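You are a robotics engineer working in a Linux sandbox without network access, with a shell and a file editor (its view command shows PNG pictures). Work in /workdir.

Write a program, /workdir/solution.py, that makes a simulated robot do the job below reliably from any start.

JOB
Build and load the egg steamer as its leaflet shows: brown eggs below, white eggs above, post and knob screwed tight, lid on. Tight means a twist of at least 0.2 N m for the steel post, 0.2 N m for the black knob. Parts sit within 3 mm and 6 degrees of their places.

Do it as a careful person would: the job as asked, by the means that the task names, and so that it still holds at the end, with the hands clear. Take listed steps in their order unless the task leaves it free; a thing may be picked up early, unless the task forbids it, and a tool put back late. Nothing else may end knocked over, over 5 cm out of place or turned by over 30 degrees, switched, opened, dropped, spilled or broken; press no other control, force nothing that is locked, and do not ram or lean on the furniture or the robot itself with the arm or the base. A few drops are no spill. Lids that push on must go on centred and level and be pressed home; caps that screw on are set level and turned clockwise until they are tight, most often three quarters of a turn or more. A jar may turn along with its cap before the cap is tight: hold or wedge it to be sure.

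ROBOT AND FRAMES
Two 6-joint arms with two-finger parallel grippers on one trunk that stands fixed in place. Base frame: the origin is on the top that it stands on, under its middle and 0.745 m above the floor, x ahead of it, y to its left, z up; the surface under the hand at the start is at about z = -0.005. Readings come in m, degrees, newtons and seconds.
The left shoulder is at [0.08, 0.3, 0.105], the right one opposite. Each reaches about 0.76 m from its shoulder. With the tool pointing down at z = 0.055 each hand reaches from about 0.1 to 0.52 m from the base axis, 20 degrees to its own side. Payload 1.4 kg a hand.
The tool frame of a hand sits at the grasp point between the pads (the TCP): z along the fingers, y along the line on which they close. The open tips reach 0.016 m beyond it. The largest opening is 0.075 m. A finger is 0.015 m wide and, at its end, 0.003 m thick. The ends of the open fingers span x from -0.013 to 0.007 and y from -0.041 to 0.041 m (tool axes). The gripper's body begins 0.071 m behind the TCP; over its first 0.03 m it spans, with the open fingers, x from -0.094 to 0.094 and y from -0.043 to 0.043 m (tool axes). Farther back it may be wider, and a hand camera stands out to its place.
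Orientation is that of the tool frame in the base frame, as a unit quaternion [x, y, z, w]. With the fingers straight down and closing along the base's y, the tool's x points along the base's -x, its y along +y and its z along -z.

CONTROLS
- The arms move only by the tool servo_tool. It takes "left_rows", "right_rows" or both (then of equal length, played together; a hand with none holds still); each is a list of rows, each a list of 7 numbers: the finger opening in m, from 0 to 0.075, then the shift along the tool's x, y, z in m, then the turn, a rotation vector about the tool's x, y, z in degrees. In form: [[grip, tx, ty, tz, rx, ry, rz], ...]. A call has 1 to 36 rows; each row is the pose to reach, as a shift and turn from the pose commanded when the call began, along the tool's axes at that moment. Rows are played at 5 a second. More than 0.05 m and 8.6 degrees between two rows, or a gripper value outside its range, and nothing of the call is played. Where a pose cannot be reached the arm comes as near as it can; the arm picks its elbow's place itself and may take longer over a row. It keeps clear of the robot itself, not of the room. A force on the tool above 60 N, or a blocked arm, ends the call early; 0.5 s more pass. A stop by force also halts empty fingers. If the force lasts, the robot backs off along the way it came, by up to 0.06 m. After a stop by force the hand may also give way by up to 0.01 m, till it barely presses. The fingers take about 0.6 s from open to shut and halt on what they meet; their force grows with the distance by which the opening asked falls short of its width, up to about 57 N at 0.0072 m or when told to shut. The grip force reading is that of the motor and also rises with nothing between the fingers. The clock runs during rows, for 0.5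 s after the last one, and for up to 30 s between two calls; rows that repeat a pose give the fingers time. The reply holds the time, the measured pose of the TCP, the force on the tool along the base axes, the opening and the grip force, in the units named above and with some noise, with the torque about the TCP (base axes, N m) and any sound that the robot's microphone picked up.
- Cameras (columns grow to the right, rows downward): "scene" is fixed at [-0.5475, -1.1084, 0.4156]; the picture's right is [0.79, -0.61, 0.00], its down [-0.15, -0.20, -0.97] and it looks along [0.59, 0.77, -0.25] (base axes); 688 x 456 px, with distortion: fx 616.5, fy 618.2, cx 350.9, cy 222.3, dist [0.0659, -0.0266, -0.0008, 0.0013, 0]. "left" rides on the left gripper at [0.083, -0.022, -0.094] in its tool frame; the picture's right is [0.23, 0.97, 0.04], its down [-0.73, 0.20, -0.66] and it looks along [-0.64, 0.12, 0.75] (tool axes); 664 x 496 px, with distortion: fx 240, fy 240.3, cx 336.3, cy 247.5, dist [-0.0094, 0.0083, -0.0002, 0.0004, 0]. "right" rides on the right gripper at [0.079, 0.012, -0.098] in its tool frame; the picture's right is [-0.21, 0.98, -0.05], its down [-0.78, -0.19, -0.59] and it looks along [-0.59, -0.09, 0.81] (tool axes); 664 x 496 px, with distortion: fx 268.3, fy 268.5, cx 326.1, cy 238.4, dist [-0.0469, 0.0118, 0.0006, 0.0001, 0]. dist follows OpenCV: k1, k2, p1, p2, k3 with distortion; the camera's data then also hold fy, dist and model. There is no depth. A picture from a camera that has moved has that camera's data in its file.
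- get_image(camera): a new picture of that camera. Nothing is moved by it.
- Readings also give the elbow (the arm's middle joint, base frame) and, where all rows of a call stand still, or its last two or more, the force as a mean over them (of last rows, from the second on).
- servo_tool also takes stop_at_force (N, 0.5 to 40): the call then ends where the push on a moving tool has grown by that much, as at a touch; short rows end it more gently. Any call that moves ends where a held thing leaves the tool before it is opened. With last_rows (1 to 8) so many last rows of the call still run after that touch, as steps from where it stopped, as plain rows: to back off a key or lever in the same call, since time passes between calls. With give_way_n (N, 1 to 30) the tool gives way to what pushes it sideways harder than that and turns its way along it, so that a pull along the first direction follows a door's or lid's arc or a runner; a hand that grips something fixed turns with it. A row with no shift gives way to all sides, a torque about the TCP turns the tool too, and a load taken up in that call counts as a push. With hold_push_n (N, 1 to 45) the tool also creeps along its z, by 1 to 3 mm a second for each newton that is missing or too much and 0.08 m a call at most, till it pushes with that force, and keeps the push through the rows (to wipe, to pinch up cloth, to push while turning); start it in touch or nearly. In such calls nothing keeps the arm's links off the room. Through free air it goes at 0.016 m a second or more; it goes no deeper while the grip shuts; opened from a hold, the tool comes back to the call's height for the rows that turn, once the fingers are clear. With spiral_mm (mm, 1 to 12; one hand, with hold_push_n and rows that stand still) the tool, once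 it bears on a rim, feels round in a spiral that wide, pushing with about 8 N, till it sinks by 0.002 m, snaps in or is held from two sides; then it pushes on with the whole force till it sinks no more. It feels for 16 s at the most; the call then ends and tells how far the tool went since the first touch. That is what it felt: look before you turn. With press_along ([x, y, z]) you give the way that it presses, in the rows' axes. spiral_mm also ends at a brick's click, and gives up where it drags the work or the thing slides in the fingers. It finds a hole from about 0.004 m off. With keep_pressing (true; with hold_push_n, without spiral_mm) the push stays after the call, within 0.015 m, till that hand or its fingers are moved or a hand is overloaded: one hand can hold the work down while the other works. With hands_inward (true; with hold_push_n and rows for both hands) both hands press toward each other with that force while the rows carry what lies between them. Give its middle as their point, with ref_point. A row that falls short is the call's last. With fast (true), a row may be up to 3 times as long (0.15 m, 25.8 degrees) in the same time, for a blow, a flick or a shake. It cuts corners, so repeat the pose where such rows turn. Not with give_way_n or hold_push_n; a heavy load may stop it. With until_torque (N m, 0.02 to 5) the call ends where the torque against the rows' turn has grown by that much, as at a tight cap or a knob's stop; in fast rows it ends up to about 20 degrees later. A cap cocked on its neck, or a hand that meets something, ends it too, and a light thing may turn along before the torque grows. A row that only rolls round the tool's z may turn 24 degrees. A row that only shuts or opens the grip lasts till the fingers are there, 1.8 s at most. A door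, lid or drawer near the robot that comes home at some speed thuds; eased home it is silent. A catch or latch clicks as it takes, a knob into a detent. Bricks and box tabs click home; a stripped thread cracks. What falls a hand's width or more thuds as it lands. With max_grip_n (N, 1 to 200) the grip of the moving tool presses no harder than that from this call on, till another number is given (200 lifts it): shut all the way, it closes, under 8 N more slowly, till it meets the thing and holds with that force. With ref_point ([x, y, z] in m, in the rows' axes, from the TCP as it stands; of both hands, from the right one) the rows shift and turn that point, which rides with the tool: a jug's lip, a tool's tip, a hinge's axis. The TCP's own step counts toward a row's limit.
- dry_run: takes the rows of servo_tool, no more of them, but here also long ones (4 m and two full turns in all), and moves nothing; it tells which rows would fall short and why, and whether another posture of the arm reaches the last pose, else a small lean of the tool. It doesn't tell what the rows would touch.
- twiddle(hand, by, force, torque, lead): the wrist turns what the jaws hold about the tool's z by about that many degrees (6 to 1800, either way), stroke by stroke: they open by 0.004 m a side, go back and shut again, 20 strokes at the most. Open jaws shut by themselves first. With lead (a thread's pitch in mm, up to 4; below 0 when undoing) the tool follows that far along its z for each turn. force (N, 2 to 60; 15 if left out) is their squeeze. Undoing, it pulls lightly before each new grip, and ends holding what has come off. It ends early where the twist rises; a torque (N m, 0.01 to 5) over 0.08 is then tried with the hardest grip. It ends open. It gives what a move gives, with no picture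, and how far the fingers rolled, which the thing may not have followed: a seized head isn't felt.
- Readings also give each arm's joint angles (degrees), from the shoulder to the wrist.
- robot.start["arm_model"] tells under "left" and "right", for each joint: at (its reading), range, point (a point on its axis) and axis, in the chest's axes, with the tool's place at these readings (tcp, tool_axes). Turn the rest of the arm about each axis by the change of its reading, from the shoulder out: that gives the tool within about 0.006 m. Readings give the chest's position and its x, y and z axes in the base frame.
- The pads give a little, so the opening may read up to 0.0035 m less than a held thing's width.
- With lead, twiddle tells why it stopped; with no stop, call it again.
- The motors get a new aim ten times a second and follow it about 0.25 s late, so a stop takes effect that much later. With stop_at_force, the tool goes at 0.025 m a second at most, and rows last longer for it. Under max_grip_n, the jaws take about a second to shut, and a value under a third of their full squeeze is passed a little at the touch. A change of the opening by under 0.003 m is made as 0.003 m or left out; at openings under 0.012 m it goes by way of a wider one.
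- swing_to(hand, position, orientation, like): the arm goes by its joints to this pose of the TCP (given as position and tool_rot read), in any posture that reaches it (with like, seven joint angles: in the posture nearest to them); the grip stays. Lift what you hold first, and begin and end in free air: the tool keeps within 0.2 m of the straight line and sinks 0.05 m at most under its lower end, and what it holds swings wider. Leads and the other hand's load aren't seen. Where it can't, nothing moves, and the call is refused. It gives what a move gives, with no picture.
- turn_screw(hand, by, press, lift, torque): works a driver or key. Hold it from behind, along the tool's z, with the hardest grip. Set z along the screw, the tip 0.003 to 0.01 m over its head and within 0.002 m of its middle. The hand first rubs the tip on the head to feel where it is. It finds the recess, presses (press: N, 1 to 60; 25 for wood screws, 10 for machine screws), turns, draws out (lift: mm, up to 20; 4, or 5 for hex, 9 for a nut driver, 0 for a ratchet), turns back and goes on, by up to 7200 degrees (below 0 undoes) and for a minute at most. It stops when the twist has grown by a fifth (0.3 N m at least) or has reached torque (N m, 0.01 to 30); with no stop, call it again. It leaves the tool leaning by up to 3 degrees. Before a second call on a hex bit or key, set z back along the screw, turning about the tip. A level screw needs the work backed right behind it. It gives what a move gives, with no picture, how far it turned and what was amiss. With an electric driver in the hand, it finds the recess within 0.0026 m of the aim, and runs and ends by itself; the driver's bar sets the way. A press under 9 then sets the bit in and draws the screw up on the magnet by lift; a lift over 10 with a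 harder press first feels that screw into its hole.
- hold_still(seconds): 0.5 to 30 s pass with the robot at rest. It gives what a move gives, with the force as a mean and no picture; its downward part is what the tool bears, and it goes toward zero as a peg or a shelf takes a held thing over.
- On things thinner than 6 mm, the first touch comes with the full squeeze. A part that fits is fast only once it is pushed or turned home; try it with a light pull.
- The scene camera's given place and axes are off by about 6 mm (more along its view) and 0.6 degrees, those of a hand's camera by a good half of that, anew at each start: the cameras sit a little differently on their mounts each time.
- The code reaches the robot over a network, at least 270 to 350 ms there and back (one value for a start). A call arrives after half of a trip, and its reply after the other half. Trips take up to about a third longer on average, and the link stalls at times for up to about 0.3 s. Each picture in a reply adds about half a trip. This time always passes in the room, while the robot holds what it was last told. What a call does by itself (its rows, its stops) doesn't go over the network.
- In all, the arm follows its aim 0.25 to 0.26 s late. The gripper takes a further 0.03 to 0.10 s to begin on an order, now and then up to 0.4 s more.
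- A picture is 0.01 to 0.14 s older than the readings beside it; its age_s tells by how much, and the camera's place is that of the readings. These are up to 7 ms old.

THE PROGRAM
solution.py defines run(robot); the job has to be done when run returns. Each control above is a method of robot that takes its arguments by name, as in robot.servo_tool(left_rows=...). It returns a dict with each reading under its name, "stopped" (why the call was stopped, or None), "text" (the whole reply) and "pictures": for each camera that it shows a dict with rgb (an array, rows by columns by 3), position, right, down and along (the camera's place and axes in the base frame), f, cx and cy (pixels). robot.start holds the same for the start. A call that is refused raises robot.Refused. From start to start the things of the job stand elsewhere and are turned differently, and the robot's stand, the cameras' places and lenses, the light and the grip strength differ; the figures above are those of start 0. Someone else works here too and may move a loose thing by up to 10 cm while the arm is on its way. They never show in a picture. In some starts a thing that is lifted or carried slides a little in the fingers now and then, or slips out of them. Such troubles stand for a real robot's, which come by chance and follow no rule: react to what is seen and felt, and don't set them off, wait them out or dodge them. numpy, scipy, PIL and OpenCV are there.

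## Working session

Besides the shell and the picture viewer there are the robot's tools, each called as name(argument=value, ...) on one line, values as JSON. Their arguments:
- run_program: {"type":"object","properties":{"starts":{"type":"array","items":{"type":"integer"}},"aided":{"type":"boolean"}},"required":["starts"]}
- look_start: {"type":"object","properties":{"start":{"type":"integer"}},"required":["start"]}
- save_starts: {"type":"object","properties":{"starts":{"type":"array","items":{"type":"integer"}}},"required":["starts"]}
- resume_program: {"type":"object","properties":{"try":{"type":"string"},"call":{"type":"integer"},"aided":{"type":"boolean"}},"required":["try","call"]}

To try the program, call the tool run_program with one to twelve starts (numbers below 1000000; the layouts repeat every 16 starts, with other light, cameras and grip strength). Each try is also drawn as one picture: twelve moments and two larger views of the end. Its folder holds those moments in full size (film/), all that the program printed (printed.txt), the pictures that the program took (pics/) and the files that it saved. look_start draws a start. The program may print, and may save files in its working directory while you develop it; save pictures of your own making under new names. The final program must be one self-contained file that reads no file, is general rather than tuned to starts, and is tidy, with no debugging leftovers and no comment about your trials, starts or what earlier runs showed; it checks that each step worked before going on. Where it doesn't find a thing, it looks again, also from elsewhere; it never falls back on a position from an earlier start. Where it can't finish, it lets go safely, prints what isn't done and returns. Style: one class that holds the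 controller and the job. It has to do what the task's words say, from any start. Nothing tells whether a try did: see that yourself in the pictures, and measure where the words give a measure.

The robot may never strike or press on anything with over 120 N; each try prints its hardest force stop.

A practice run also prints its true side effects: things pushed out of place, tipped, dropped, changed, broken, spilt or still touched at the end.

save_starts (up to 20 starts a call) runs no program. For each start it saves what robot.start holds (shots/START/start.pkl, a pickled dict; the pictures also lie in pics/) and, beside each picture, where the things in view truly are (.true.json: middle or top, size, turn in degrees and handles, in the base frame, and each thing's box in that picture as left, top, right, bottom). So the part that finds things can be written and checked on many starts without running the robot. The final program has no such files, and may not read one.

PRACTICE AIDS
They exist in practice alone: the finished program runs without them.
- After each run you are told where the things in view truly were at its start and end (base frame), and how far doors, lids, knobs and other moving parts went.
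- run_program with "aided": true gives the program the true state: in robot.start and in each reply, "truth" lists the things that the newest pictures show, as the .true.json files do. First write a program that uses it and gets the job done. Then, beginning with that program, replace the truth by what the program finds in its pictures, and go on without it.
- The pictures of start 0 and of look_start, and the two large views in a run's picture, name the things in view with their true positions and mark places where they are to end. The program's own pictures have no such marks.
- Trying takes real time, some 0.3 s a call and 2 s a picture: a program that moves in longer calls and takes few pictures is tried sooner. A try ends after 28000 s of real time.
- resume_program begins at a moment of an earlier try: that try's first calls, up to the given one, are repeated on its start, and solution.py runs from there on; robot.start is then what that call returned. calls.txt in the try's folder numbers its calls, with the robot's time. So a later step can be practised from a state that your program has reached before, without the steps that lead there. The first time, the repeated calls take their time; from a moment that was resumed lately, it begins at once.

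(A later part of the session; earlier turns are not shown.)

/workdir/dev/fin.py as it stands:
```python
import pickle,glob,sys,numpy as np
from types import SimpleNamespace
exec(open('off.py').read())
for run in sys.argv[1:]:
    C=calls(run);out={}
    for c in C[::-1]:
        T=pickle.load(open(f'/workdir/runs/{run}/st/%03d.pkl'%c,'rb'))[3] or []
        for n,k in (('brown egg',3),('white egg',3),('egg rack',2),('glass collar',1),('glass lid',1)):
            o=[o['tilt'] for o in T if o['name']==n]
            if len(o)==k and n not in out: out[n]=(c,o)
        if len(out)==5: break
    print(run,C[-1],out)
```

```bash
cd /workdir/dev && python3 fin.py 058_start527 058_start499 058_start543 058_start559; cd ..; for r in 527 543 559; do echo == $r; grep -h "PICK brown\|TROUBLE\|STOPPED\|STEP a brown\|LEAN\|ADRIFT" runs/058_start$r/notes.txt | cut -c1-200; grep -c " ASKED" runs/058_start$r/notes.txt; done; echo; grep -h "PICK white\|TROUBLE\|STOPPED\|STEP a white\|LEAN\|RELOC\|STEP stand" runs/058_start499/notes.txt | cut -c1-200
```

```text
058_start527 977 {'brown egg': (977, [1, 2, 0]), 'white egg': (977, [1, 0, 1]), 'egg rack': (977, [0, 0]), 'glass collar': (977, [0]), 'glass lid': (977, [0])}
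058_start499 961 {'brown egg': (961, [0, 1, 1]), 'white egg': (961, [2, 1, 0]), 'egg rack': (961, [0, 0]), 'glass collar': (961, [0]), 'glass lid': (961, [0])}
058_start543 917 {'brown egg': (917, [1, 0, 0]), 'white egg': (917, [0, 0, 0]), 'egg rack': (917, [0, 0]), 'glass collar': (917, [0]), 'glass lid': (917, [0])}
058_start559 1026 {'brown egg': (1026, [0, 0, 0]), 'white egg': (1026, [0, 2, 2]), 'egg rack': (1026, [0, 0]), 'glass collar': (1026, [0]), 'glass lid': (1026, [0])}
== 527
269 STEP a brown egg 602.80 16:06:17 MB 319 cpu 75.29
336 PICK brown egg left 0.30 lean 8.00 
363 STEP a brown egg 702.00 16:08:09 MB 319 cpu 95.13
397 PICK brown egg left 2.09 lean 25.00 
425 STEP a brown egg 776.10 16:09:34 MB 319 cpu 105.85
443 PICK brown egg left 4.28 lean 16.00 
449 STOPPED [-118.22   -7.5   128.55   74.05   -7.19   22.78] [-59.99 -32.8  100.5   85.5   -0.9   -0.49]
451 STOPPED [-118.25   -7.01  129.6    72.53   -7.19   22.65] [-59.99 -32.8  100.5   85.5   -0.9   -0.49]
453 TROUBLE the left hand was stopped: row 1 (row 1: the arm would meet the robot's body; short by 0.015 m and 0.0 degrees) 
488 PICK brown egg left 7.04 lean 8.00 
494 STOPPED [-95.76 -12.64 129.2   72.43   1.41 -13.55] [-60.29 -32.77 100.46  85.51  -0.99  -0.39]
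496 STOPPED [-95.47 -12.47 129.39  71.59   1.5  -13.47] [-60.29 -32.77 100.46  85.51  -0.99  -0.39]
498 TROUBLE the left hand was stopped: row 1 (row 1: the arm would meet the robot's body; short by 0.025 m and 0.0 degrees) 
529 PICK brown egg right 8.80 lean 8.00 
540 STOPPED [  97.21   36.04   77.4    61.47   -1.4  -110.29] [ -0.23 -32.82 100.23  85.59  -0.82  -0.33]
542 STOPPED [  97.19   36.13   77.33   61.35   -1.6  -110.31] [ -0.23 -32.82 100.23  85.59  -0.82  -0.33]
544 TROUBLE the right hand was stopped: row 1 (row 1: the arm would meet the robot's body; short by 0.012 m and 1.0 degrees) 
547 STOPPED [  96.93   36.12   77.93   61.06   -2.61 -110.97] [ -0.23 -32.82 100.23  85.59  -0.82  -0.33]
595 PICK brown egg left 12.91 lean 8.00 
643 LEAN [1 4 4 2] 0.2/0 1.3/1 1.4/1 ov 629
940 LEAN [2 4 4 4] 0.4/1 1.2/1 0.6/0 ov 929
213
== 543
251 STEP a brown egg 582.90 16:05:45 MB 320 cpu 75.05
313 PICK brown egg left 0.30 lean 8.00 
344 STEP a brown egg 692.40 16:07:44 MB 320 cpu 95.06
383 PICK brown egg left 2.19 lean 16.00 
413 STEP a brown egg 773.60 16:09:14 MB 320 cpu 106.31
450 PICK brown egg left 4.53 lean 16.00 
488 PICK brown egg left 3.75 lean 16.00 
495 STOPPED [-119.23   -8.21  128.77   74.55   -7.09   23.47] [-60.05 -32.03 100.56  85.48  -0.77   0.36]
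536 LEAN [2 3 4 3] 0.8/1 0.4/0 0.9/1 ov 529
884 LEAN [2 3 4 3] 0.3/0 1.1/0 0.3/0 ov 873
149
== 559
293 STEP a brown egg 642.80 16:07:11 MB 320 cpu 77.96
399 PICK brown egg left 0.32 lean 8.00 
428 STEP a brown egg 757.50 16:09:26 MB 320 cpu 99.60
488 PICK brown egg left 2.18 lean 16.00 
515 STEP a brown egg 840.80 16:11:04 MB 320 cpu 112.17
565 PICK brown egg left 5.14 lean 8.00 
571 STOPPED [-95.99 -12.73 129.6   72.23   1.1  -11.99] [-60.31 -32.16 100.66  85.2   -0.6    0.29]
573 STOPPED [-95.85 -12.56 129.64  71.82   1.19 -11.95] [-60.31 -32.16 100.66  85.2   -0.6    0.29]
575 TROUBLE the left hand was stopped: row 1 (row 1: the arm would meet the robot's body; short by 0.025 m and 0.0 degrees) 
616 PICK brown egg left 6.35 lean 16.00 
621 STOPPED [-116.16   -7.96  126.63   76.62   -5.61   21.04] [-60.31 -32.15 100.63  85.22  -0.6    0.29]
663 LEAN [2 4 4 4] 0.1/0 0.5/0 0.3/0 ov 652
988 LEAN [0 3 3 4] 1.5/2 0.2/0 1.7/2 ov 980
247

46 RELOCATE egg rack [ 250.09 -305.87   -0.55] 0
356 STEP standing the brown eggs upright 777.20 16:09:19 MB 322 cpu 102.74
365 LEAN [2 4 4 4] 1.2/1 0.7/1 1.1/0 ov 358
528 STEP a white egg 1266.30 16:18:39 MB 322 cpu 124.21
535 PICK white egg right 0.19 lean 16.00 
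563 STEP a white egg 1351.80 16:20:09 MB 322 cpu 137.58
563 PICK white egg left 0.32 lean 24.00 
594 STEP a white egg 1416.70 16:21:16 MB 322 cpu 143.31
613 PICK white egg right 20.71 lean 99.30 RELAY
655 PICK white egg left 0.36 lean 40.00 
660 PICK white egg left 0.49 lean 58.00 
664 PICK white egg left 5.20 lean 90.00 
703 RELOCATE white egg [177.07 -29.26 115.52] 0
720 TROUBLE neither hand can take the white egg 
734 PICK white egg left 16.92 lean 121.82 RELAY
736 RELOCATE white egg [179.26 -29.3  113.83] 1
756 PICK white egg left 18.60 lean 134.97 RELAY
761 RELOCATE white egg [179.58 -32.72 113.94] 2
779 PICK white egg left 16.81 lean 126.49 RELAY
795 PICK white egg left 16.81 lean 129.73 RELAY
828 PICK white egg left 1.12 lean 64.00 
843 TROUBLE the white egg has slipped 
868 PICK white egg left 0.80 lean 58.00 
914 STEP standing the white eggs upright 2720.20 16:50:27 MB 322 cpu 932.09
928 LEAN [3 3 4 3] 2.4/1 1.4/2 1.0/0 ov 918
```

```bash
cd /workdir && awk '$1>=425 && $1<=455' runs/058_start527/notes.txt | grep -v "EXTRA dry\| sight" | cut -c1-170 | tail -36; echo ...; awk '$1>=529 && $1<=548' runs/058_start527/notes.txt | grep -v "EXTRA dry\| sight" | cut -c1-200 | tail -24
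```

```text
427 ASKED left [ 24.89 172.94  24.08] [ 0.12  0.06 -0.99] 26.71 -5.82 ..xxxxxxxxxxxxxxxxxx left hand would fall short: row 19, 20, 21, 22, 23, 24, 25, 26, 27, 28, 29, 30,
428 ASKED left [ 25.51 173.25  24.13] [ 0.  0. -1.] 20.71 -8.72 ..xxxxxxxxxxxxxxxxxx left hand would fall short: row 19, 20, 21, 22, 23, 24, 25, 26, 27, 28, 29, 30, 31, 3
429 ASKED left [ 25.62 172.57  24.08] [-0.02  0.14 -0.99] 98.71 -3.14 ..xxxxxxxxxxxxxxxxxx left hand would fall short: row 19, 20, 21, 22, 23, 24, 25, 26, 27, 28, 29, 30,
430 ASKED left [ 24.86 173.01  24.08] [ 0.13  0.05 -0.99] 20.71 -9.20 ..xxxxxxxxxxxxxxxxxx left hand would fall short: row 19, 20, 21, 22, 23, 24, 25, 26, 27, 28, 29, 30,
431 ASKED left [ 25.51 173.25  24.13] [ 0.  0. -1.] 26.71 -5.33 ..xxxxxxxxxxxxxxxxxx left hand would fall short: row 19, 20, 21, 22, 23, 24, 25, 26, 27, 28, 29, 30, 31, 3
432 ASKED left [ 24.44 172.39  23.93] [ 0.22  0.17 -0.96] 38.71 0.43 ............x....... left hand would fall short: row 29 (row 29: the arm would meet the robot's body;
433 ASKED left [ 25.72 171.89  23.93] [-0.04  0.27 -0.96] 98.71 -3.38 ..xxxxxxxxxxxxxxxxxx left hand would fall short: row 19, 20, 21, 22, 23, 24, 25, 26, 27, 28, 29, 30,
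434 ASKED left [ 25.69 172.58  24.08] [-0.04  0.13 -0.99] 104.71 -6.49 ..xxxxxxxxxxxxxxxxxx left hand would fall short: row 19, 20, 21, 22, 23, 24, 25, 26, 27, 28, 29, 30
435 ASKED left [ 25.51 173.25  24.13] [ 0.  0. -1.] 14.71 -12.16 ..xxxxxxxxxxxxxxxxxx left hand would fall short: row 19, 20, 21, 22, 23, 24, 25, 26, 27, 28, 29, 30, 31, 
436 ASKED left [ 25.51 173.25  24.13] [ 0.  0. -1.] 104.71 -6.77 ..xxxxxxxxxxxxxxxxxx left hand would fall short: row 19, 20, 21, 22, 23, 24, 25, 26, 27, 28, 29, 30, 31, 
437 ASKED left [ 24.84 173.08  24.08] [ 0.13  0.04 -0.99] 14.71 -12.63 ..xxxxxxxxxxxxxxxxxx left hand would fall short: row 19, 20, 21, 22, 23, 24, 25, 26, 27, 28, 29, 30
438 ASKED left [ 25.86 171.92  23.93] [-0.07  0.27 -0.96] 104.71 -6.77 ..xxxxxxxxxxxxxxxxxx left hand would fall short: row 19, 20, 21, 22, 23, 24, 25, 26, 27, 28, 29, 30
439 ASKED left [ 24.35 172.51  23.93] [ 0.23  0.15 -0.96] 32.71 -2.75 ..xxxxxxxxxxx..xxxx. left hand would fall short: row 19, 20, 21, 22, 23, 24, 25, 26, 27, 28, 29, 32,
440 ASKED left [ 25.58 171.88  23.93] [-0.01  0.28 -0.96] 92.71 0.14 ..xxxxxxxxxxx..xx..x left hand would fall short: row 19, 20, 21, 22, 23, 24, 25, 26, 27, 28, 29, 32, 
441 ASKED left [ 25.76 172.6   24.08] [-0.05  0.13 -0.99] 110.71 -9.67 ..xxxxxxxxxxxxxxxxxx left hand would fall short: row 19, 20, 21, 22, 23, 24, 25, 26, 27, 28, 29, 30
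442 ASKED left [ 26.23 168.57  22.97] [-0.04  0.27 -0.96] 98.71 -0.05 ..xxxxxxxxxxx..xx..x left hand would fall short: row 19, 20, 21, 22, 23, 24, 25, 26, 27, 28, 29, 32,
443 ASKED left [ 26.   171.96  23.93] [-0.1   0.26 -0.96] 110.71 -9.99 ..xxxxxxxxxxxxxxxxxx left hand would fall short: row 19, 20, 21, 22, 23, 24, 25, 26, 27, 28, 29, 30
443 PICK brown egg left 4.28 lean 16.00 
443 path 0 1249.35 True True
445 look left [True, None, True]
445   est brown egg [ 25.73 173.15  21.53] z0 21.5 tilt 0.0 true ([26.0, 174.0, 20.0], 0, 146.0, [-8.0, 48.0])
445   est white egg [150.29 342.04  21.82] z0 21.8 tilt 0.0 true ([151.0, 343.0, 20.0], 0, 96.0, [-8.0, 48.0])
445   est white egg [165.77  24.66  21.95] z0 22.0 tilt 0.0 true ([166.0, 25.0, 20.0], 0, 148.0, [-8.0, 48.0])
445 path 0 3.42 True True
447 look left [True, None, True]
447   est brown egg [ 25.92 172.97  21.71] z0 21.7 tilt 0.1 true ([26.0, 174.0, 20.0], 0, 146.0, [-8.0, 48.0])
447   est white egg [150.27 342.01  21.8 ] z0 21.8 tilt 0.0 true ([151.0, 343.0, 20.0], 0, 96.0, [-8.0, 48.0])
447   est white egg [165.82  24.68  22.1 ] z0 22.1 tilt 0.0 true ([166.0, 25.0, 20.0], 0, 148.0, [-8.0, 48.0])
447 rethink brown egg [ 0.85 -0.16  0.35 -0.16  0.85 -0.46 -0.15  0.85 -0.16 -0.16 -0.16  0.36 -0.16 -0.17  0.31 -0.17 -0.16 -0.17  0.83 -0.16 -0.17  0.83 -0.16  0.27 -0.
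448 approach [ 1.13 -0.82  0.31] dq [ 0.28  0.1  -0.1   0.04 -0.25  0.06] sag [ 0.13  0.06 -0.09 -0.05 -0.47 -0.11] F [0.8, -0.8, 1.4]
449 EXTRA servo_tool {'left hand out of reach, approached as far as the arm can': "row 2 (row 2: the arm would meet the robot's body; short by 0.007 m and 0.0 degrees)"}
449 STOPPED [-118.22   -7.5   128.55   74.05   -7.19   22.78] [-59.99 -32.8  100.5   85.5   -0.9   -0.49]
451 EXTRA servo_tool {'left hand out of reach, approached as far as the arm can': "row 1 (row 1: the arm would meet the robot's body; short by 0.015 m and 0.0 degrees)"}
451 STOPPED [-118.25   -7.01  129.6    72.53   -7.19   22.65] [-59.99 -32.8  100.5   85.5   -0.9   -0.49]
453 TROUBLE the left hand was stopped: row 1 (row 1: the arm would meet the robot's body; short by 0.015 m and 0.0 degrees) 
455 path 0 159.27 True True
...
532 look right [True, None, None]
532   est brown egg [ 25.63 173.53  23.43] z0 23.4 tilt 0.0 true ([26.0, 174.0, 20.0], 0, 146.0, [-8.0, 48.0])
532   est white egg [150.24 341.98  21.76] z0 21.8 tilt 0.0 true ([151.0, 343.0, 20.0], 0, 96.0, [-8.0, 48.0])
532   est white egg [165.77  24.64  22.05] z0 22.1 tilt 0.0 true ([166.0, 25.0, 20.0], 0, 148.0, [-8.0, 48.0])
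532 path 121 680.65 True False
534 look right [True, None, None]
534   est brown egg [ 25.62 173.71  23.12] z0 23.1 tilt 0.0 true ([26.0, 174.0, 20.0], 0, 146.0, [-8.0, 48.0])
534   est white egg [150.24 342.02  21.72] z0 21.7 tilt 0.0 true ([151.0, 343.0, 20.0], 0, 96.0, [-8.0, 48.0])
534   est white egg [165.75  24.65  21.96] z0 22.0 tilt 0.0 true ([166.0, 25.0, 20.0], 0, 148.0, [-8.0, 48.0])
534 rethink brown egg [ 0.91  0.71  0.51  0.58 -0.29 -0.3  -0.15 -0.14  0.31 -0.15 -0.14 -0.34 -0.34 -0.52  0.48  0.66  0.51  0.5  -0.34 -0.14  0.24 -0.15 -0.28 -0.29 -0.15]
535 approach [-2.28  1.14  3.22] dq [-0.01 -0.42 -0.02 -0.21 -0.72 -0.39] sag [-0.03  0.01 -0.08 -0.33 -0.92 -0.33] F [-1.0, 0.3, 2.0]
536 approach [-0.97 -0.04 -0.51] dq [ 0.04 -0.14  0.34 -0.35 -0.21 -0.04] sag [-0.02  0.37 -0.07 -0.15 -0.31 -0.  ] F [-0.3, -0.8, 1.8]
537 glide [ 0.12  0.81 -0.34] dq [-0.13  0.14 -0.17  0.   -0.25 -0.31] F [-1.0, 0.4, 1.6]
538 approach [-0.03 -0.14 -0.43] dq [ 0.02  0.1  -0.07  0.06  0.03  0.14] sag [-0.06  0.49 -0.36  0.15 -0.13  0.03] F [0.0, 0.2, 1.2]
539 look right [True]
539   est brown egg [ 25.51 173.86  22.19] z0 22.2 tilt 0.0 true ([26.0, 174.0, 20.0], 0, 146.0, [-8.0, 48.0])
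540 EXTRA servo_tool {'right hand out of reach, approached as far as the arm can': "row 4 (row 4: the arm would meet the robot's body; short by 0.003 m and 0.0 degrees)"}
540 STOPPED [  97.21   36.04   77.4    61.47   -1.4  -110.29] [ -0.23 -32.82 100.23  85.59  -0.82  -0.33]
542 EXTRA servo_tool {'right hand out of reach, approached as far as the arm can': "row 1 (row 1: the arm would meet the robot's body; short by 0.012 m and 1.0 degrees)"}
542 STOPPED [  97.19   36.13   77.33   61.35   -1.6  -110.31] [ -0.23 -32.82 100.23  85.59  -0.82  -0.33]
544 TROUBLE the right hand was stopped: row 1 (row 1: the arm would meet the robot's body; short by 0.012 m and 1.0 degrees) 
546 path 121 385.91 True False
547 EXTRA servo_tool {'right hand out of reach, approached as far as the arm can': "row 1 (row 1: the arm would meet the robot's body; short by 0.004 m and 1.0 degrees)"}
547 STOPPED [  96.93   36.12   77.93   61.06   -2.61 -110.97] [ -0.23 -32.82 100.23  85.59  -0.82  -0.33]
```

```bash
cd /workdir && awk '$1>=613 && $1<=722' runs/058_start499/notes.txt | grep -v "EXTRA dry\|ASKED\| path \| approach\| glide\|sight steamer\|sight glass\|sight egg rack\|before\|squeeze" | cut -c1-190 | head -120
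```

```text
613 EGGS [0, 1, 1] [113, 1, 0] [-4.0, 47.0, 28.0] [([0.212, -0.042], [-0.006, 0.051])] [[0.212, -0.042]]
613 PICK white egg right 20.71 lean 99.30 RELAY
614 EGGS [0, 1, 1] [113, 1, 0] [-4.0, 47.0, 28.0] [([0.212, -0.042], [-0.006, 0.051])] [[0.212, -0.042]]
615 EGGS [0, 1, 1] [113, 1, 0] [-4.0, 47.0, 28.0] [([0.212, -0.042], [-0.006, 0.051])] [[0.212, -0.042]]
615  sight white egg 0.30 1.00 1.00 2.47
615 look right [True]
615   est white egg [ 139.85 -289.13   16.57] z0 16.6 tilt 114.1 true ([140.0, -291.0, 14.0], 113, 167.0, [-19.0, 48.0])
616 EGGS [0, 1, 1] [113, 1, 0] [-4.0, 47.0, 28.0] [([0.212, -0.042], [-0.006, 0.051])] [[0.212, -0.042]]
617 EGGS [0, 1, 1] [113, 1, 0] [-4.0, 47.0, 28.0] [([0.212, -0.042], [-0.006, 0.051])] [[0.212, -0.042]]
617  sight white egg 0.30 1.00 1.00 1.67
617 look right [True]
617   est white egg [ 139.73 -289.11   16.22] z0 16.2 tilt 113.8 true ([140.0, -291.0, 14.0], 113, 167.0, [-19.0, 48.0])
618 EGGS [0, 1, 1] [113, 1, 0] [-4.0, 47.0, 28.0] [([0.212, -0.042], [-0.006, 0.051])] [[0.212, -0.042]]
619 EGGS [0, 1, 1] [113, 1, 0] [-4.0, 47.0, 28.0] [([0.212, -0.042], [-0.006, 0.051])] [[0.212, -0.042]]
620 EGGS [0, 1, 1] [113, 1, 0] [-4.0, 47.0, 28.0] [([0.212, -0.042], [-0.006, 0.051])] [[0.212, -0.042]]
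621 EGGS [0, 1, 1] [113, 1, 0] [-4.0, 47.0, 28.0] [([0.212, -0.042], [-0.006, 0.051])] [[0.212, -0.042]]
621  sight white egg 0.30 0.88 1.00 2.25
621 look right [True]
621   est white egg [ 139.57 -289.46   15.86] z0 15.9 tilt 113.7 true ([140.0, -291.0, 14.0], 113, 167.0, [-19.0, 48.0])
622 EGGS [0, 1, 1] [113, 1, 0] [-4.0, 47.0, 28.0] [([0.212, -0.042], [-0.006, 0.051])] [[0.212, -0.042]]
623 EGGS [0, 1, 1] [113, 1, 0] [-4.0, 47.0, 28.0] [([0.212, -0.042], [-0.006, 0.051])] [[0.212, -0.042]]
623 touch 51.20 6.60 [-0.47  0.2  -0.97]
624 EGGS [0, 1, 1] [113, 1, 0] [-4.0, 47.0, 28.0] [([0.212, -0.042], [-0.006, 0.051])] [[0.212, -0.042]]
624 gripped 50.80 48.25 15.30
625 EGGS [0, 1, 1] [113, 1, 0] [-4.0, 47.0, 28.0] [([0.212, -0.042], [-0.006, 0.051])] [[0.212, -0.042]]
626 EGGS [0, 1, 1] [113, 1, 0] [-4.0, 47.0, 28.0] [([0.212, -0.042], [-0.006, 0.051])] [[0.212, -0.042]]
626  sight white egg 0.30 0.72 0.67 4.80
626  sight white egg 2.50 0.75 0.67 1.74
626 look right [True]
626   est white egg [ 157.63 -298.87   62.53] z0 62.5 tilt 113.4 true ([158.0, -300.0, 61.0], 113, 168.0, [28.0, 95.0])
627 EGGS [0, 1, 1] [84, 1, 0] [-4.0, 47.0, 28.0] [([0.212, -0.042], [-0.006, 0.051])] [[0.212, -0.042]]
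628 EGGS [0, 1, 1] [89, 1, 0] [-4.0, 47.0, 28.0] [([0.212, -0.042], [-0.006, 0.051])] [[0.212, -0.042]]
629 EGGS [0, 1, 1] [89, 1, 0] [-4.0, 47.0, 28.0] [([0.212, -0.042], [-0.006, 0.051])] [[0.212, -0.042]]
629  sight white egg 0.30 1.00 0.65 4.95
629 look right [True, None, None, None, None, None, None]
629   est white egg [472.21  89.76  44.41] z0 44.4 tilt 89.4 true ([473.0, 88.0, 45.0], 89, -5.0, [17.0, 74.0])
629   est steamer base [212.1  -40.76  14.93] z0 -5.2 tilt 0.0 true ([212.0, -42.0, 22.0], 0, -43.0, [-6.0, 51.0])
629   est glass collar [211.7  -40.27  65.24] z0 27.0 tilt 0.1 true ([211.0, -41.0, 63.0], 0, 136.0, [25.0, 102.0])
629   est egg rack [211.55 -41.89  33.87] z0 28.8 tilt 0.1 true ([212.0, -42.0, 34.0], 0, -103.0, [26.0, 42.0])
629   est egg rack [212.28 -41.37 100.51] z0 95.5 tilt 0.1 true ([212.0, -42.0, 101.0], 0, 12.0, [93.0, 109.0])
629   est white egg [239.4  -16.78 115.33] z0 115.3 tilt 0.1 true ([239.0, -18.0, 114.0], 1, 162.0, [86.0, 141.0])
629   est white egg [219.88 -77.16 115.44] z0 115.4 tilt 0.1 true ([219.0, -78.0, 114.0], 0, -162.0, [86.0, 141.0])
630 EGGS [0, 1, 1] [89, 1, 0] [-4.0, 47.0, 28.0] [([0.212, -0.042], [-0.006, 0.051])] [[0.212, -0.042]]
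631 EGGS [0, 1, 1] [89, 1, 0] [-4.0, 47.0, 28.0] [([0.212, -0.042], [-0.006, 0.051])] [[0.212, -0.042]]
632 EGGS [0, 1, 1] [89, 1, 0] [-4.0, 47.0, 28.0] [([0.212, -0.042], [-0.006, 0.051])] [[0.212, -0.042]]
633 EGGS [0, 1, 1] [89, 1, 0] [-4.0, 47.0, 28.0] [([0.212, -0.042], [-0.006, 0.051])] [[0.212, -0.042]]
634 EGGS [0, 1, 1] [89, 1, 0] [-4.0, 47.0, 28.0] [([0.212, -0.042], [-0.006, 0.051])] [[0.212, -0.042]]
635 EGGS [0, 1, 1] [89, 1, 0] [-4.0, 47.0, 28.0] [([0.212, -0.042], [-0.006, 0.051])] [[0.212, -0.042]]
636 EGGS [0, 1, 1] [89, 1, 0] [-4.0, 47.0, 28.0] [([0.212, -0.042], [-0.006, 0.051])] [[0.212, -0.042]]
636  sight white egg 0.30 1.00 0.65 1.65
636 look right [True, None, None, None, None]
636   est white egg [474.42  84.04  20.36] z0 20.4 tilt 90.0 true ([473.0, 85.0, 21.0], 89, -6.0, [-7.0, 50.0])
636   est steamer base [212.1  -40.76  14.93] z0 -5.2 tilt 0.0 true ([212.0, -42.0, 22.0], 0, -43.0, [-6.0, 51.0])
636   est glass collar [211.7  -40.27  65.23] z0 27.0 tilt 0.1 true ([211.0, -41.0, 63.0], 0, 136.0, [25.0, 102.0])
636   est egg rack [211.55 -41.89  33.86] z0 28.8 tilt 0.1 true ([212.0, -42.0, 34.0], 0, -103.0, [26.0, 42.0])
636   est egg rack [212.28 -41.37 100.5 ] z0 95.5 tilt 0.1 true ([212.0, -42.0, 101.0], 0, 12.0, [93.0, 109.0])
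637 EGGS [0, 1, 1] [89, 1, 0] [-4.0, 47.0, 28.0] [([0.212, -0.042], [-0.006, 0.051])] [[0.212, -0.042]]
638 EGGS [0, 1, 1] [90, 1, 0] [-4.0, 47.0, 28.0] [([0.212, -0.042], [-0.006, 0.051])] [[0.212, -0.042]]
639 EGGS [0, 1, 1] [89, 1, 0] [-4.0, 47.0, 28.0] [([0.212, -0.042], [-0.006, 0.051])] [[0.212, -0.042]]
640 EGGS [0, 1, 1] [90, 1, 0] [-4.0, 47.0, 28.0] [([0.212, -0.042], [-0.006, 0.051])] [[0.212, -0.042]]
641 EGGS [0, 1, 1] [89, 1, 0] [-4.0, 47.0, 28.0] [([0.212, -0.042], [-0.006, 0.051])] [[0.212, -0.042]]
642 EGGS [0, 1, 1] [89, 1, 0] [-4.0, 47.0, 28.0] [([0.212, -0.042], [-0.006, 0.051])] [[0.212, -0.042]]
643 MOVED white egg [0.471, 0.086, 0.015] [ 5.  3. -1.] 96
643 EGGS [0, 1, 1] [96, 1, 0] [-4.0, 47.0, 28.0] [([0.212, -0.042], [-0.006, 0.051])] [[0.212, -0.042]]
644 EGGS [0, 1, 1] [96, 1, 0] [-4.0, 47.0, 28.0] [([0.212, -0.042], [-0.006, 0.051])] [[0.212, -0.042]]
645 EGGS [0, 1, 1] [96, 1, 0] [-4.0, 47.0, 28.0] [([0.212, -0.042], [-0.006, 0.051])] [[0.212, -0.042]]
646 EGGS [0, 1, 1] [96, 1, 0] [-4.0, 47.0, 28.0] [([0.212, -0.042], [-0.006, 0.051])] [[0.212, -0.042]]
647 EGGS [0, 1, 1] [96, 1, 0] [-4.0, 47.0, 28.0] [([0.212, -0.042], [-0.006, 0.051])] [[0.212, -0.042]]
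648 EGGS [0, 1, 1] [96, 1, 0] [-4.0, 47.0, 28.0] [([0.212, -0.042], [-0.006, 0.051])] [[0.212, -0.042]]
649 EGGS [0, 1, 1] [96, 1, 0] [-4.0, 47.0, 28.0] [([0.212, -0.042], [-0.006, 0.051])] [[0.212, -0.042]]
650 EGGS [0, 1, 1] [96, 1, 0] [-4.0, 47.0, 28.0] [([0.212, -0.042], [-0.006, 0.051])] [[0.212, -0.042]]
651 EGGS [0, 1, 1] [96, 1, 0] [-4.0, 47.0, 28.0] [([0.212, -0.042], [-0.006, 0.051])] [[0.212, -0.042]]
652 EGGS [0, 1, 1] [96, 1, 0] [-4.0, 47.0, 28.0] [([0.212, -0.042], [-0.006, 0.051])] [[0.212, -0.042]]
653 EGGS [0, 1, 1] [96, 1, 0] [-4.0, 47.0, 28.0] [([0.212, -0.042], [-0.006, 0.051])] [[0.212, -0.042]]
654 EGGS [0, 1, 1] [96, 1, 0] [-4.0, 47.0, 28.0] [([0.212, -0.042], [-0.006, 0.051])] [[0.212, -0.042]]
655 EGGS [0, 1, 1] [96, 1, 0] [-4.0, 47.0, 28.0] [([0.212, -0.042], [-0.006, 0.051])] [[0.212, -0.042]]
655 rethink white egg [ 0.27 -0.75  0.23 -0.37 -0.56 -0.6   0.46  0.43  0.46 -0.22  0.46 -0.51 -0.56 -0.42  0.23  0.27 -0.69 -0.61 -0.62  0.6   0.5   0.4  -0.5  -0.47  0.45]
655 PICK white egg left 0.36 lean 40.00 
656 EGGS [0, 1, 1] [96, 1, 0] [-4.0, 47.0, 28.0] [([0.212, -0.042], [-0.006, 0.051])] [[0.212, -0.042]]
657 EGGS [0, 1, 1] [96, 1, 0] [-4.0, 47.0, 28.0] [([0.212, -0.042], [-0.006, 0.051])] [[0.212, -0.042]]
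658 EGGS [0, 1, 1] [96, 1, 0] [-4.0, 47.0, 28.0] [([0.212, -0.042], [-0.006, 0.051])] [[0.212, -0.042]]
659 EGGS [0, 1, 1] [96, 1, 0] [-4.0, 47.0, 28.0] [([0.212, -0.042], [-0.006, 0.051])] [[0.212, -0.042]]
660 EGGS [0, 1, 1] [96, 1, 0] [-4.0, 47.0, 28.0] [([0.212, -0.042], [-0.006, 0.051])] [[0.212, -0.042]]
660  sight white egg 0.30 0.40 1.00 4.52
660  sight white egg 2.50 0.78 1.00 8.36
660  sight white egg 8 0.87 1.00 1.31
660 look left [True, True]
660   est white egg [476.64  89.11  19.02] z0 19.0 tilt 50.9 true ([475.0, 89.0, 14.0], 96, -9.0, [-18.0, 46.0])
660   est glass lid [ 449.65 -112.08   33.05] z0 -5.2 tilt 0.0 true ([450.0, -113.0, 33.0], 0, -178.0, [-6.0, 73.0])
660 PICK white egg left 0.49 lean 58.00 
661 EGGS [0, 1, 1] [96, 1, 0] [-4.0, 47.0, 28.0] [([0.212, -0.042], [-0.006, 0.051])] [[0.212, -0.042]]
662 EGGS [0, 1, 1] [96, 1, 0] [-4.0, 47.0, 28.0] [([0.212, -0.042], [-0.006, 0.051])] [[0.212, -0.042]]
662  sight white egg 0.30 0.15 1.00 0.77
662  sight white egg 2.50 0.47 1.00 6.62
662  sight white egg 8 0.75 1.00 1.49
662  sight white egg 9 0.75 1.00 0.72
662 look left [None, True]
662   est white egg [476.69  88.89  18.65] z0 18.6 tilt 50.9 true ([475.0, 89.0, 14.0], 96, -9.0, [-18.0, 46.0])
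662   est glass lid [ 455.39 -113.34   33.04] z0 -5.2 tilt 0.0 true ([450.0, -113.0, 33.0], 0, -178.0, [-6.0, 73.0])
663 EGGS [0, 1, 1] [96, 1, 0] [-4.0, 47.0, 28.0] [([0.212, -0.042], [-0.006, 0.051])] [[0.212, -0.042]]
664 EGGS [0, 1, 1] [96, 1, 0] [-4.0, 47.0, 28.0] [([0.212, -0.042], [-0.006, 0.051])] [[0.212, -0.042]]
664  sight white egg 0.30 0.48 1.00 4.37
664  sight white egg 2.50 0.50 1.00 1.74
664  sight white egg 8 0.77 1.00 1.72
664  sight white egg 9 0.87 0.92 1.28
664 look left [True, True]
664   est white egg [474.52  87.25  17.12] z0 17.1 tilt 101.1 true ([475.0, 89.0, 14.0], 96, -9.0, [-18.0, 46.0])
664   est glass lid [ 450.06 -112.59   33.03] z0 -5.2 tilt 0.0 true ([450.0, -113.0, 33.0], 0, -178.0, [-6.0, 73.0])
664 PICK white egg left 5.20 lean 90.00 
665 EGGS [0, 1, 1] [96, 1, 0] [-4.0, 47.0, 28.0] [([0.212, -0.042], [-0.006, 0.051])] [[0.212, -0.042]]
666 EGGS [0, 1, 1] [96, 1, 0] [-4.0, 47.0, 28.0] [([0.212, -0.042], [-0.006, 0.051])] [[0.212, -0.042]]
666  sight white egg 0.30 0.77 1.00 0.59
666  sight white egg 2.50 0.80 1.00 1.05
666  sight white egg 8 0.78 1.00 0.16
666 look left [True, True]
666   est white egg [474.33  87.29  17.09] z0 17.1 tilt 102.1 true ([475.0, 89.0, 14.0], 96, -9.0, [-18.0, 46.0])
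666   est glass lid [ 449.77 -112.67   33.03] z0 -5.2 tilt 0.0 true ([450.0, -113.0, 33.0], 0, -178.0, [-6.0, 73.0])
667 EGGS [0, 1, 1] [96, 1, 0] [-4.0, 47.0, 28.0] [([0.212, -0.042], [-0.006, 0.051])] [[0.212, -0.042]]
668 EGGS [0, 1, 1] [96, 1, 0] [-4.0, 47.0, 28.0] [([0.212, -0.042], [-0.006, 0.051])] [[0.212, -0.042]]
668  sight white egg 0.30 0.75 1.00 3.95
```

```bash
cd /workdir && awk '$1>=668 && $1<=914' runs/058_start499/notes.txt | grep "PICK\|gripped\|TROUBLE\|SEAT\|RECHECK\|RELOC\|MOVED\|est white" | grep -v "est white egg \[2[0-9][0-9]\.[0-9 ]* *-[0-9.]* *11" | cut -c1-130 | awk '!/est/ || NR%2==0' | head -70
```

```text
672   est white egg [474.62  89.08  17.04] z0 17.0 tilt 102.7 true ([475.0, 89.0, 14.0], 96, -9.0, [-18.0, 46.0])
675 gripped 41.10 41.84 15.70
677   est white egg [462.71  89.28  54.95] z0 54.9 tilt 103.5 true ([464.0, 89.0, 50.0], 96, -9.0, [19.0, 82.0])
683   est white egg [176.82 -29.26 120.65] z0 120.6 tilt 35.3 true ([180.0, -33.0, 117.0], 164, 6.0, [83.0, 152.0])
703 RELOCATE white egg [177.07 -29.26 115.52] 0
720 RECHECK white egg 0.66 ov 707 ov 720
720 TROUBLE neither hand can take the white egg 
734 PICK white egg left 16.92 lean 121.82 RELAY
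736 RELOCATE white egg [179.26 -29.3  113.83] 1
750 RECHECK white egg 0.60 ov 738 ov 750
756 PICK white egg left 18.60 lean 134.97 RELAY
761   est white egg [179.58 -32.72 113.94] z0 113.9 tilt 128.2 true ([178.0, -33.0, 111.0], 166, 6.0, [78.0, 145.0])
761 RELOCATE white egg [179.58 -32.72 113.94] 2
774 RECHECK white egg 0.65 ov 763 ov 774
779 PICK white egg left 16.81 lean 126.49 RELAY
781   est white egg [179.24 -29.33 112.25] z0 112.2 tilt 161.0 true ([178.0, -33.0, 111.0], 166, 6.0, [78.0, 145.0])
795 PICK white egg left 16.81 lean 129.73 RELAY
798   est white egg [178.69 -29.96 112.17] z0 112.2 tilt 161.7 true ([178.0, -33.0, 111.0], 166, 6.0, [78.0, 145.0])
804   est white egg [178.7  -29.69 112.34] z0 112.3 tilt 162.0 true ([178.0, -33.0, 111.0], 166, 6.0, [78.0, 145.0])
807 gripped 41.00 48.26 16.00
809   est white egg [177.64 -31.44 158.36] z0 158.4 tilt 162.1 true ([178.0, -33.0, 158.0], 167, 7.0, [124.0, 191.0])
815   est white egg [301.74 319.84  22.89] z0 22.9 tilt 89.9 true ([303.0, 320.0, 25.0], 94, -163.0, [-6.0, 55.0])
828 PICK white egg left 1.12 lean 64.00 
830   est white egg [301.34 318.42  14.93] z0 14.9 tilt 94.8 true ([302.0, 318.0, 14.0], 96, -169.0, [-16.0, 45.0])
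836   est white egg [301.44 318.57  15.83] z0 15.8 tilt 62.0 true ([302.0, 318.0, 14.0], 96, -169.0, [-16.0, 45.0])
839 gripped 41.10 41.83 15.50
841   est white egg [301.58 317.88  62.68] z0 62.7 tilt 62.2 true ([302.0, 317.0, 60.0], 96, -169.0, [30.0, 91.0])
843 TROUBLE the white egg has slipped 
853   est white egg [176.84 -29.06 121.08] z0 121.1 tilt 35.0 true ([178.0, -31.0, 120.0], 34, -72.0, [81.0, 158.0])
868 PICK white egg left 0.80 lean 58.00 
873   est white egg [179.6  -31.67 114.63] z0 114.6 tilt 35.2 true ([179.0, -34.0, 113.0], 34, -70.0, [75.0, 151.0])
880   est white egg [179.5  -31.67 114.76] z0 114.8 tilt 35.2 true ([179.0, -34.0, 113.0], 34, -70.0, [75.0, 151.0])
883 gripped 41.10 41.82 15.90
885   est white egg [176.8  -34.11 161.51] z0 161.5 tilt 35.0 true ([177.0, -36.0, 160.0], 34, -70.0, [122.0, 198.0])
890   est white egg [175.47 -29.15 122.41] z0 122.4 tilt 0.3 true ([176.0, -32.0, 121.0], 1, -76.0, [93.0, 148.0])
913 RECHECK white egg 0.79 ov 898 ov 913
913 SEAT white egg True [ 0.2  -0.86 -0.28] 2.17
```

```bash
cd /workdir && grep -n "def follow" -A26 src/e_find.py; grep -n "def resting_spread" -A14 src/*.py; grep -n "def rest_poses" -A14 src/*.py; grep -n "SUPPORT =" -A2 src/*.py; grep -n "egg" src/b_shapes.py | head; ls runs/058_start499/st | tr '\n' ' ' | cut -c1500-2200
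```

```text
76:    def follow(self, views, thing, most=6, finely=False):
77-        """Measures a thing in the nearest pictures that show it. Gives how sure they are of it, from 0 to 1."""
78-        place, weights, supports = self.where(thing)[:3, 3], [], []
79-        ranges = [np.linalg.norm(self.camera(view)[:3, 3] - place) for view in views]
80-        for i in np.argsort(ranges):
81-            fit = self.measure(views[i], thing) if ranges[i] < 700 and len(weights) < most else None
82-            if fit and fit.share > 0.35:
83-                if fit.support > SUPPORT[thing.kind] and fit.strain < 25:
84-                    fit.accept()
85-                weights.append(fit.share ** 2 / fit.blur)
86-                unlike = looks_like(views[i], fit.pose, fit.scale, thing.name) is False
87-                supports.append((fit.closeness if finely else fit.support) - 0.25 * unlike)
88-        best = np.argsort(-np.multiply(weights, np.power(supports, 3)))[:3]
89-        weights, supports = np.array(weights)[best], np.array(supports)[best]
90-        return (weights @ supports + 0.2 * (SUPPORT[thing.kind] - 0.25)) / (weights.sum() + 0.2)
91-
92-    def middle(self, thing):
93-        return carry(self.where(thing), Z * MIDDLE[thing.kind] * self.scale)
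94-
95-    def taken(self, spot):
96-        return any(np.linalg.norm(self.middle(other)[:2] - spot) < min(EXTENT[other.kind], 65) * self.scale + 6
97-                   for other in self.things if other.bearer == 'table')
98-
99-    def try_out(self, views, name, T, lying):
100-        """How well the pictures bear out a part at this pose."""
101-        before = self.snapshot()
102-        merit = self.follow(views, self.new_thing(name, T, resting_spread(name.split()[-1], lying)), 4)
src/c_vision.py:241:def resting_spread(kind, lying, shift=4):
src/c_vision.py-242-    if kind == 'egg':
src/c_vision.py-243-        return spread((shift, shift, 4), (15, 15, 15) if lying else (0.2, 0.2, 0.1))
src/c_vision.py-244-    if lying:
src/c_vision.py-245-        return spread((shift, shift, 0.3), (0.5, 0.5, 6))
src/c_vision.py-246-    return spread((shift, shift, 0.05), (0.03, 0.03, 6 * (kind in ('rack', 'base'))))
src/b_shapes.py:124:def rest_poses(kind, lying):
src/b_shapes.py-125-    """The ways in which a part rests on a table with its middle over the origin."""
src/b_shapes.py-126-    if not lying:
src/b_shapes.py-127-        rest = pose(Z * egg_reach(-1)) if kind == 'egg' else pose()
src/b_shapes.py-128-        headings = range(0, 120, 8) if kind == 'rack' else [0]
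src/b_shapes.py-129-    elif kind == 'egg':
src/b_shapes.py-130-        rest, headings = pose(Z * egg_reach(0), turn(Y * 90 * DEG)), range(0, 180, 30)
src/b_shapes.py-131-    elif kind == 'post':
src/b_shapes.py-132-        rest, headings = pose((-35, 0, 11.4), turn(Y * 93.4 * DEG)), range(0, 360, 10)
src/b_shapes.py-133-    else:
src/b_shapes.py-134-        rest, headings = pose((-12, 0, 11.3), turn(Y * 90 * DEG)), range(0, 360, 20)
src/b_shapes.py-135-    return about(Z, np.multiply(headings, DEG)) @ rest
src/b_shapes.py-136-
src/b_shapes.py-137-
src/b_shapes.py-138-def box_gap(*excesses):
src/b_shapes.py:33:EGG_SUPPORT = np.array([24.1, -0.47, 3.1, 0.47, -0.22])
src/b_shapes.py-34-
src/b_shapes.py-35-
--
src/c_vision.py:237:SUPPORT = {'base': 0.6, 'rack': 0.55, 'post': 0.5, 'knob': 0.55, 'collar': 0.5, 'lid': 0.5, 'egg': 0.7}
src/c_vision.py-238-MAY_LIE = ('post', 'knob', 'egg')
src/c_vision.py-239-
5:KIT = {'egg rack': 2, 'glass collar': 1, 'glass lid': 1, 'brown egg': 3, 'white egg': 3, 'black knob': 1, 'steel post': 1}
29:    'egg': dict(rings=[], flanks=[], solids=[(0, 18.5, -13, 10), (0, 13, -21, 19)]),
31:MIDDLE = {'base': 20, 'rack': 5, 'post': 35, 'knob': 12, 'collar': 38, 'lid': 38, 'egg': 0}
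32:EXTENT = {'base': 90, 'rack': 60, 'post': 42, 'knob': 17, 'collar': 71, 'lid': 71, 'egg': 27}
58:def egg_reach(cosine):
59:    """How far an egg reaches from its middle in a direction with this cosine to its axis."""
63:def egg_outline(eye, count=60):
69:        sine = egg_reach(normals[:, 2:]) / max(distance, 40)
72:    points = egg_reach(up) * normals + (egg_reach(up + 1e-4) - egg_reach(up)) * 1e4 * (Z - up * normals)
95:    if kind == 'egg':
```

```bash
cd /workdir && grep -n "def edge_gaps" -A75 src/c_vision.py; cat dev/devtail.py | head -90
```

```text
76:def edge_gaps(view, M, scale, lines, reach):
77-    """Compares an outline (rows of point, tangent, shade) at pose M in the camera's frame with the picture.
78-
79-    Gives the gaps in pixels, which points found an edge, and the gaps' slopes by shift, turn and scale."""
80-    points = carry(M, lines[:, :3] * scale)
81-    pixels = project(view, points)
82-    along = unit(project(view, points + 0.1 * lines[:, 3:6] @ M[:3, :3].T) - pixels)
83-    normals = along[:, ::-1] * [1, -1]
84-    gaps, found = find_edges(view, pixels, normals, reach, lines[:, 6])
85-    push = np.stack([((project(view, points + 0.1 * axis) - pixels) * normals).sum(1) * 10 for axis in M[:3, :3].T], 1)
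86-    return gaps * found, found, np.c_[push, np.cross(lines[:, :3] * scale, push), (push * lines[:, :3]).sum(1)]
87-
88-
89-def fit_outline(view, M, scale, visible, prior, reaches, start=None):
90-    """Pulls an outline onto the picture's edges, within a prior covariance of shift, turn and scale."""
91-    stiffness = np.linalg.inv(prior)
92-    change = np.zeros(7) if start is None else np.r_[untwist(inverse(M) @ start), 0]
93-    for reach in reaches:
94-        N, size = M @ twist(change), scale + change[6]
95-        lines = visible(N, size)
96-        if len(lines) < 8:
97-            return None
98-        gaps, found, slopes = edge_gaps(view, N, size, lines, reach)
99-        step = np.zeros(7)
100-        for _ in range(4):
101-            weights = found / (1 + ((gaps - slopes @ step) / (0.4 * reach)) ** 2) ** 2 / (0.4 * reach) ** 2
102-            information = slopes.T * weights @ slopes
103-            step = np.linalg.solve(information + stiffness, slopes.T * weights @ gaps - stiffness @ change)
104-        change = np.r_[untwist(twist(change) @ twist(step)), change[6] + step[6]]
105-    misses = gaps - slopes @ step
106-    return SimpleNamespace(pose=M @ twist(change), scale=scale + change[6], information=information,
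107-                           pull=slopes.T * weights @ misses, strain=float(change @ stiffness @ change),
108-                           support=np.mean(found & (np.abs(misses) < 0.9)),
109-                           closeness=np.mean(found * np.exp(-(misses / 0.5) ** 2)))
110-
111-
112-SKY_STEP, SKY_ROWS, SKY_COLUMNS, EDGE_WAYS = 0.3 * DEG, 320, 1200, 12
113-
114-
115-def on_sky(rays, tangents):
116-    """Row (from straight down), column (bearing) and edge direction of world rays."""
117-    east = unit(np.stack([-rays[..., 1], rays[..., 0], 0 * rays[..., 0]], -1))
118-    way = np.arctan2((tangents * np.cross(unit(rays), east)).sum(-1), (tangents * east).sum(-1))
119-    row = np.arctan2(np.hypot(rays[..., 0], rays[..., 1]), -rays[..., 2]) / SKY_STEP
120-    column = np.arctan2(rays[..., 1], rays[..., 0]) / SKY_STEP
121-    return np.minimum(row.round().astype(int), SKY_ROWS - 1), column.round().astype(int), way / np.pi * EDGE_WAYS
122-
123-
124-def world_rays(view, camera, pixels):
125-    matrix = np.array([[view.focus[0], 0, view.centre[0]], [0, view.focus[1], view.centre[1]], [0, 0, 1]])
126-    flat = cv2.undistortPoints(np.asarray(pixels, float).reshape(-1, 1, 2), matrix, view.lens)[:, 0]
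127-    return unit(np.c_[flat, np.ones(len(flat))]) @ camera[:3, :3].T
128-
129-
130-def sky_maps(view, camera):
131-    """Packed maps of the nearness to an edge, by edge direction, over the rays about the camera's plumb line.
132-
133-    In these maps a thing that circles the camera's foot only shifts along the columns."""
134-    gx, gy = gradients(view)
135-    xx, yy, xy = (cv2.GaussianBlur((a * b).sum(2), (0, 0), 0.6) for a, b in ((gx, gx), (gy, gy), (gx, gy)))
136-    angle, strength = 0.5 * np.arctan2(2 * xy, xx - yy), np.sqrt(np.hypot(xx - yy, 2 * xy)) / view.grain
137-    edges = cv2.Canny((50 * strength * np.cos(angle)).astype(np.int16), (50 * strength * np.sin(angle)).astype(np.int16),
138-                      75, 140, L2gradient=True)
139-    edges[0, 0] = 255
140-    v, u = np.nonzero(edges)
141-    rays = world_rays(view, camera, np.c_[u, v])
142-    ways = on_sky(rays, world_rays(view, camera, np.c_[u - np.sin(angle[v, u]), v + np.cos(angle[v, u])]) - rays)[2]
143-    down, around = np.meshgrid(np.arange(SKY_ROWS) * SKY_STEP, np.arange(SKY_COLUMNS) * SKY_STEP, indexing='ij')
144-    sky = np.stack([np.sin(down) * np.cos(around), np.sin(down) * np.sin(around), -np.cos(down)], -1)
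145-    pixels = project(view, (1000 * sky @ camera[:3, :3]).astype(np.float32))
146-    seen = in_picture(view, pixels)
147-    maps = np.zeros((EDGE_WAYS, SKY_ROWS, SKY_COLUMNS), np.int8)
148-    for way in range(EDGE_WAYS):
149-        chosen = (np.abs(wrap(ways - way, EDGE_WAYS)) < 1.25) & view.free[v, u]
150-        blank = np.ones(edges.shape, np.uint8)
151-        blank[v[chosen], u[chosen]] = 0

# ---- dev only
import pickle,os,time,sys,traceback
np.set_printoptions(precision=2,suppress=True,linewidth=220)
LOG=open('notes.txt','w');CALLS=[0];TRUTH={};JOB=[None]
def note(*a):
    print(CALLS[0],*['%.2f'%x if isinstance(x,(float,np.floating)) else x for x in a],file=LOG,flush=True)
class Spy:
    def __init__(s,r): s.r=r;s.start=r.start;s.Refused=r.Refused
    def __getattr__(s,n):
        def f(**k):
            CALLS[0]+=1
            r=getattr(s.r,n)(**k);s.last=r
            if r.get('truth'):
                H=[t.name for t in JOB[0].things if t.bearer in list(SIDE)] if JOB[0] else []
                if len(r['truth'])==len(TRUTH.get('t',[])) and n!='get_image':
                    for a,b in zip(TRUTH['t'],r['truth']):
                        d=np.subtract(b['centre'],a['centre'])*1000
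                        if a['name']==b['name'] and a['name'] not in H and 3.5<np.hypot(*d[:2])<120: note('MOVED',a['name'],a['centre'],d,b.get('tilt'))
                TRUTH['t']=r['truth']
                if JOB[0] and len(JOB[0].seated('brown egg'))==3:
                    e=[o['tilt'] for o in r['truth'] if o['name']=='brown egg'];w=[o['tilt'] for o in r['truth'] if o['name']=='white egg']
                    b=[(o['centre'][:2],o['foot_top_z']) for o in r['truth'] if o['name']=='steamer base'];k=[o['centre'][:2] for o in r['truth'] if o['name']=='egg rack' and o['centre'][2]>.08]
                    note('EGGS',e,w,[o['yaw'] for o in r['truth'] if o['name']=='brown egg'],b,k)
            extra={a:b for a,b in r.items() if a not in('text','truth','pictures','time_s') and not a.startswith(('left_','right_','chest','left joints','right joints')) and b}
            if extra: note('EXTRA',n,extra)
            return r
        return f
def true_of(job,t):
    c=[o for o in TRUTH.get('t',[]) if o['name']==t.name]
    if not c: return None
    o=min(c,key=lambda o:np.linalg.norm(np.multiply(o['centre'],1000)-job.middle(t)))
    return [round(x*1000,1) for x in o['centre']],o['tilt'],o['yaw'],[round(x*1000,1) for x in o['foot_top_z']]
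def screw_truth(job,t):
    a,b=true_of(job,t),true_of(job,job.base)
    return a and b and ('rel',(a[2]-b[2])%360,'z',a[3][0],'base',b[0][:2],b[2])
def tell(job,*ts):
    for t in ts: note('  est',t.name,job.middle(t),'z0 %.1f tilt %.1f'%(job.where(t)[2,3],tilt(job.where(t))/DEG),'true',true_of(job,t))
def save(job,tag):
    d={k:v for k,v in job.__dict__.items() if k not in('robot','clutter_gaps','reading','latest','first_views')};d['first_views']={h:SimpleNamespace(**{k:x for k,x in v.__dict__.items() if k in('camera','focus','centre','lens','free')}) for h,v in job.first_views.items()};d['calls']=CALLS[0]
    pickle.dump(d,open(f'job_{tag}.pkl','wb'));note('SAVED',tag)
def load(robot,path):
    job=EggSteamerJob.__new__(EggSteamerJob);job.__dict__=pickle.load(open(path,'rb'));job.robot=robot;job.__dict__.setdefault('casts',{h:np.ones(3) for h in SIDE});job.set_clutter(job.clutter);job.take_reading(robot.start);CALLS[0]=job.calls
    return job
def overlay(job,v,k=2,gamma=.8):
    im=cv2.resize((255*(np.asarray(v.picture['rgb'])/255)**gamma).astype(np.uint8),None,fx=k,fy=k,interpolation=cv2.INTER_CUBIC)
    for t in job.things:
        M=inverse(job.camera(v))@job.where(t);L=job.visible_lines(v,t)(M,job.scale)
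        for p in project(v,carry(M,L[:,:3]*job.scale)): cv2.circle(im,tuple((((p+.5)*k-.5)*16).astype(int)),18,(0,255,0),-1,cv2.LINE_AA,4)
    return im if v.camera=='scene' else np.ascontiguousarray(im[::-1,::-1])
_view,_look=EggSteamerJob.view,EggSteamerJob.look
LAST=[None]
def view(s,c):
    LAST[0]=v=_view(s,c);JOB[0]=s;v.call=CALLS[0]
    if c in SIDE:
        d=untwist(inverse(tool_at(c,v.q)@s.mount[c])@v.given)
        if np.abs(d[3:]).max()>.25*DEG: note('CREEP',d[:3],d[3:]/DEG)
    if s.things:
        d={k:x for k,x in s.__dict__.items() if k not in('robot','clutter_gaps','reading','clutter','first_views','latest')}
        os.makedirs('st',exist_ok=True);pickle.dump((d,c,getattr(v,'sway',0),TRUTH.get('t')),open('st/%03d.pkl'%CALLS[0],'wb'))
    return v
def show_view(s,v):
    os.makedirs('ov',exist_ok=True);cv2.imwrite('ov/%03d.jpg'%v.call,overlay(s,v)[...,::-1]);return 'ov %d'%v.call
def look(s,h,*ts,**k):
    r=_look(s,h,*ts,**k);note('look',h,r);tell(s,*ts)
    os.makedirs('ov',exist_ok=True);cv2.imwrite('ov/%03d.jpg'%CALLS[0],overlay(s,LAST[0])[...,::-1])
    return r
EggSteamerJob.view,EggSteamerJob.look=view,look
def run(robot):
    try: experiment(Spy(robot))
    except Exception:
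        note(traceback.format_exc());print(traceback.format_exc().splitlines()[-1])
```

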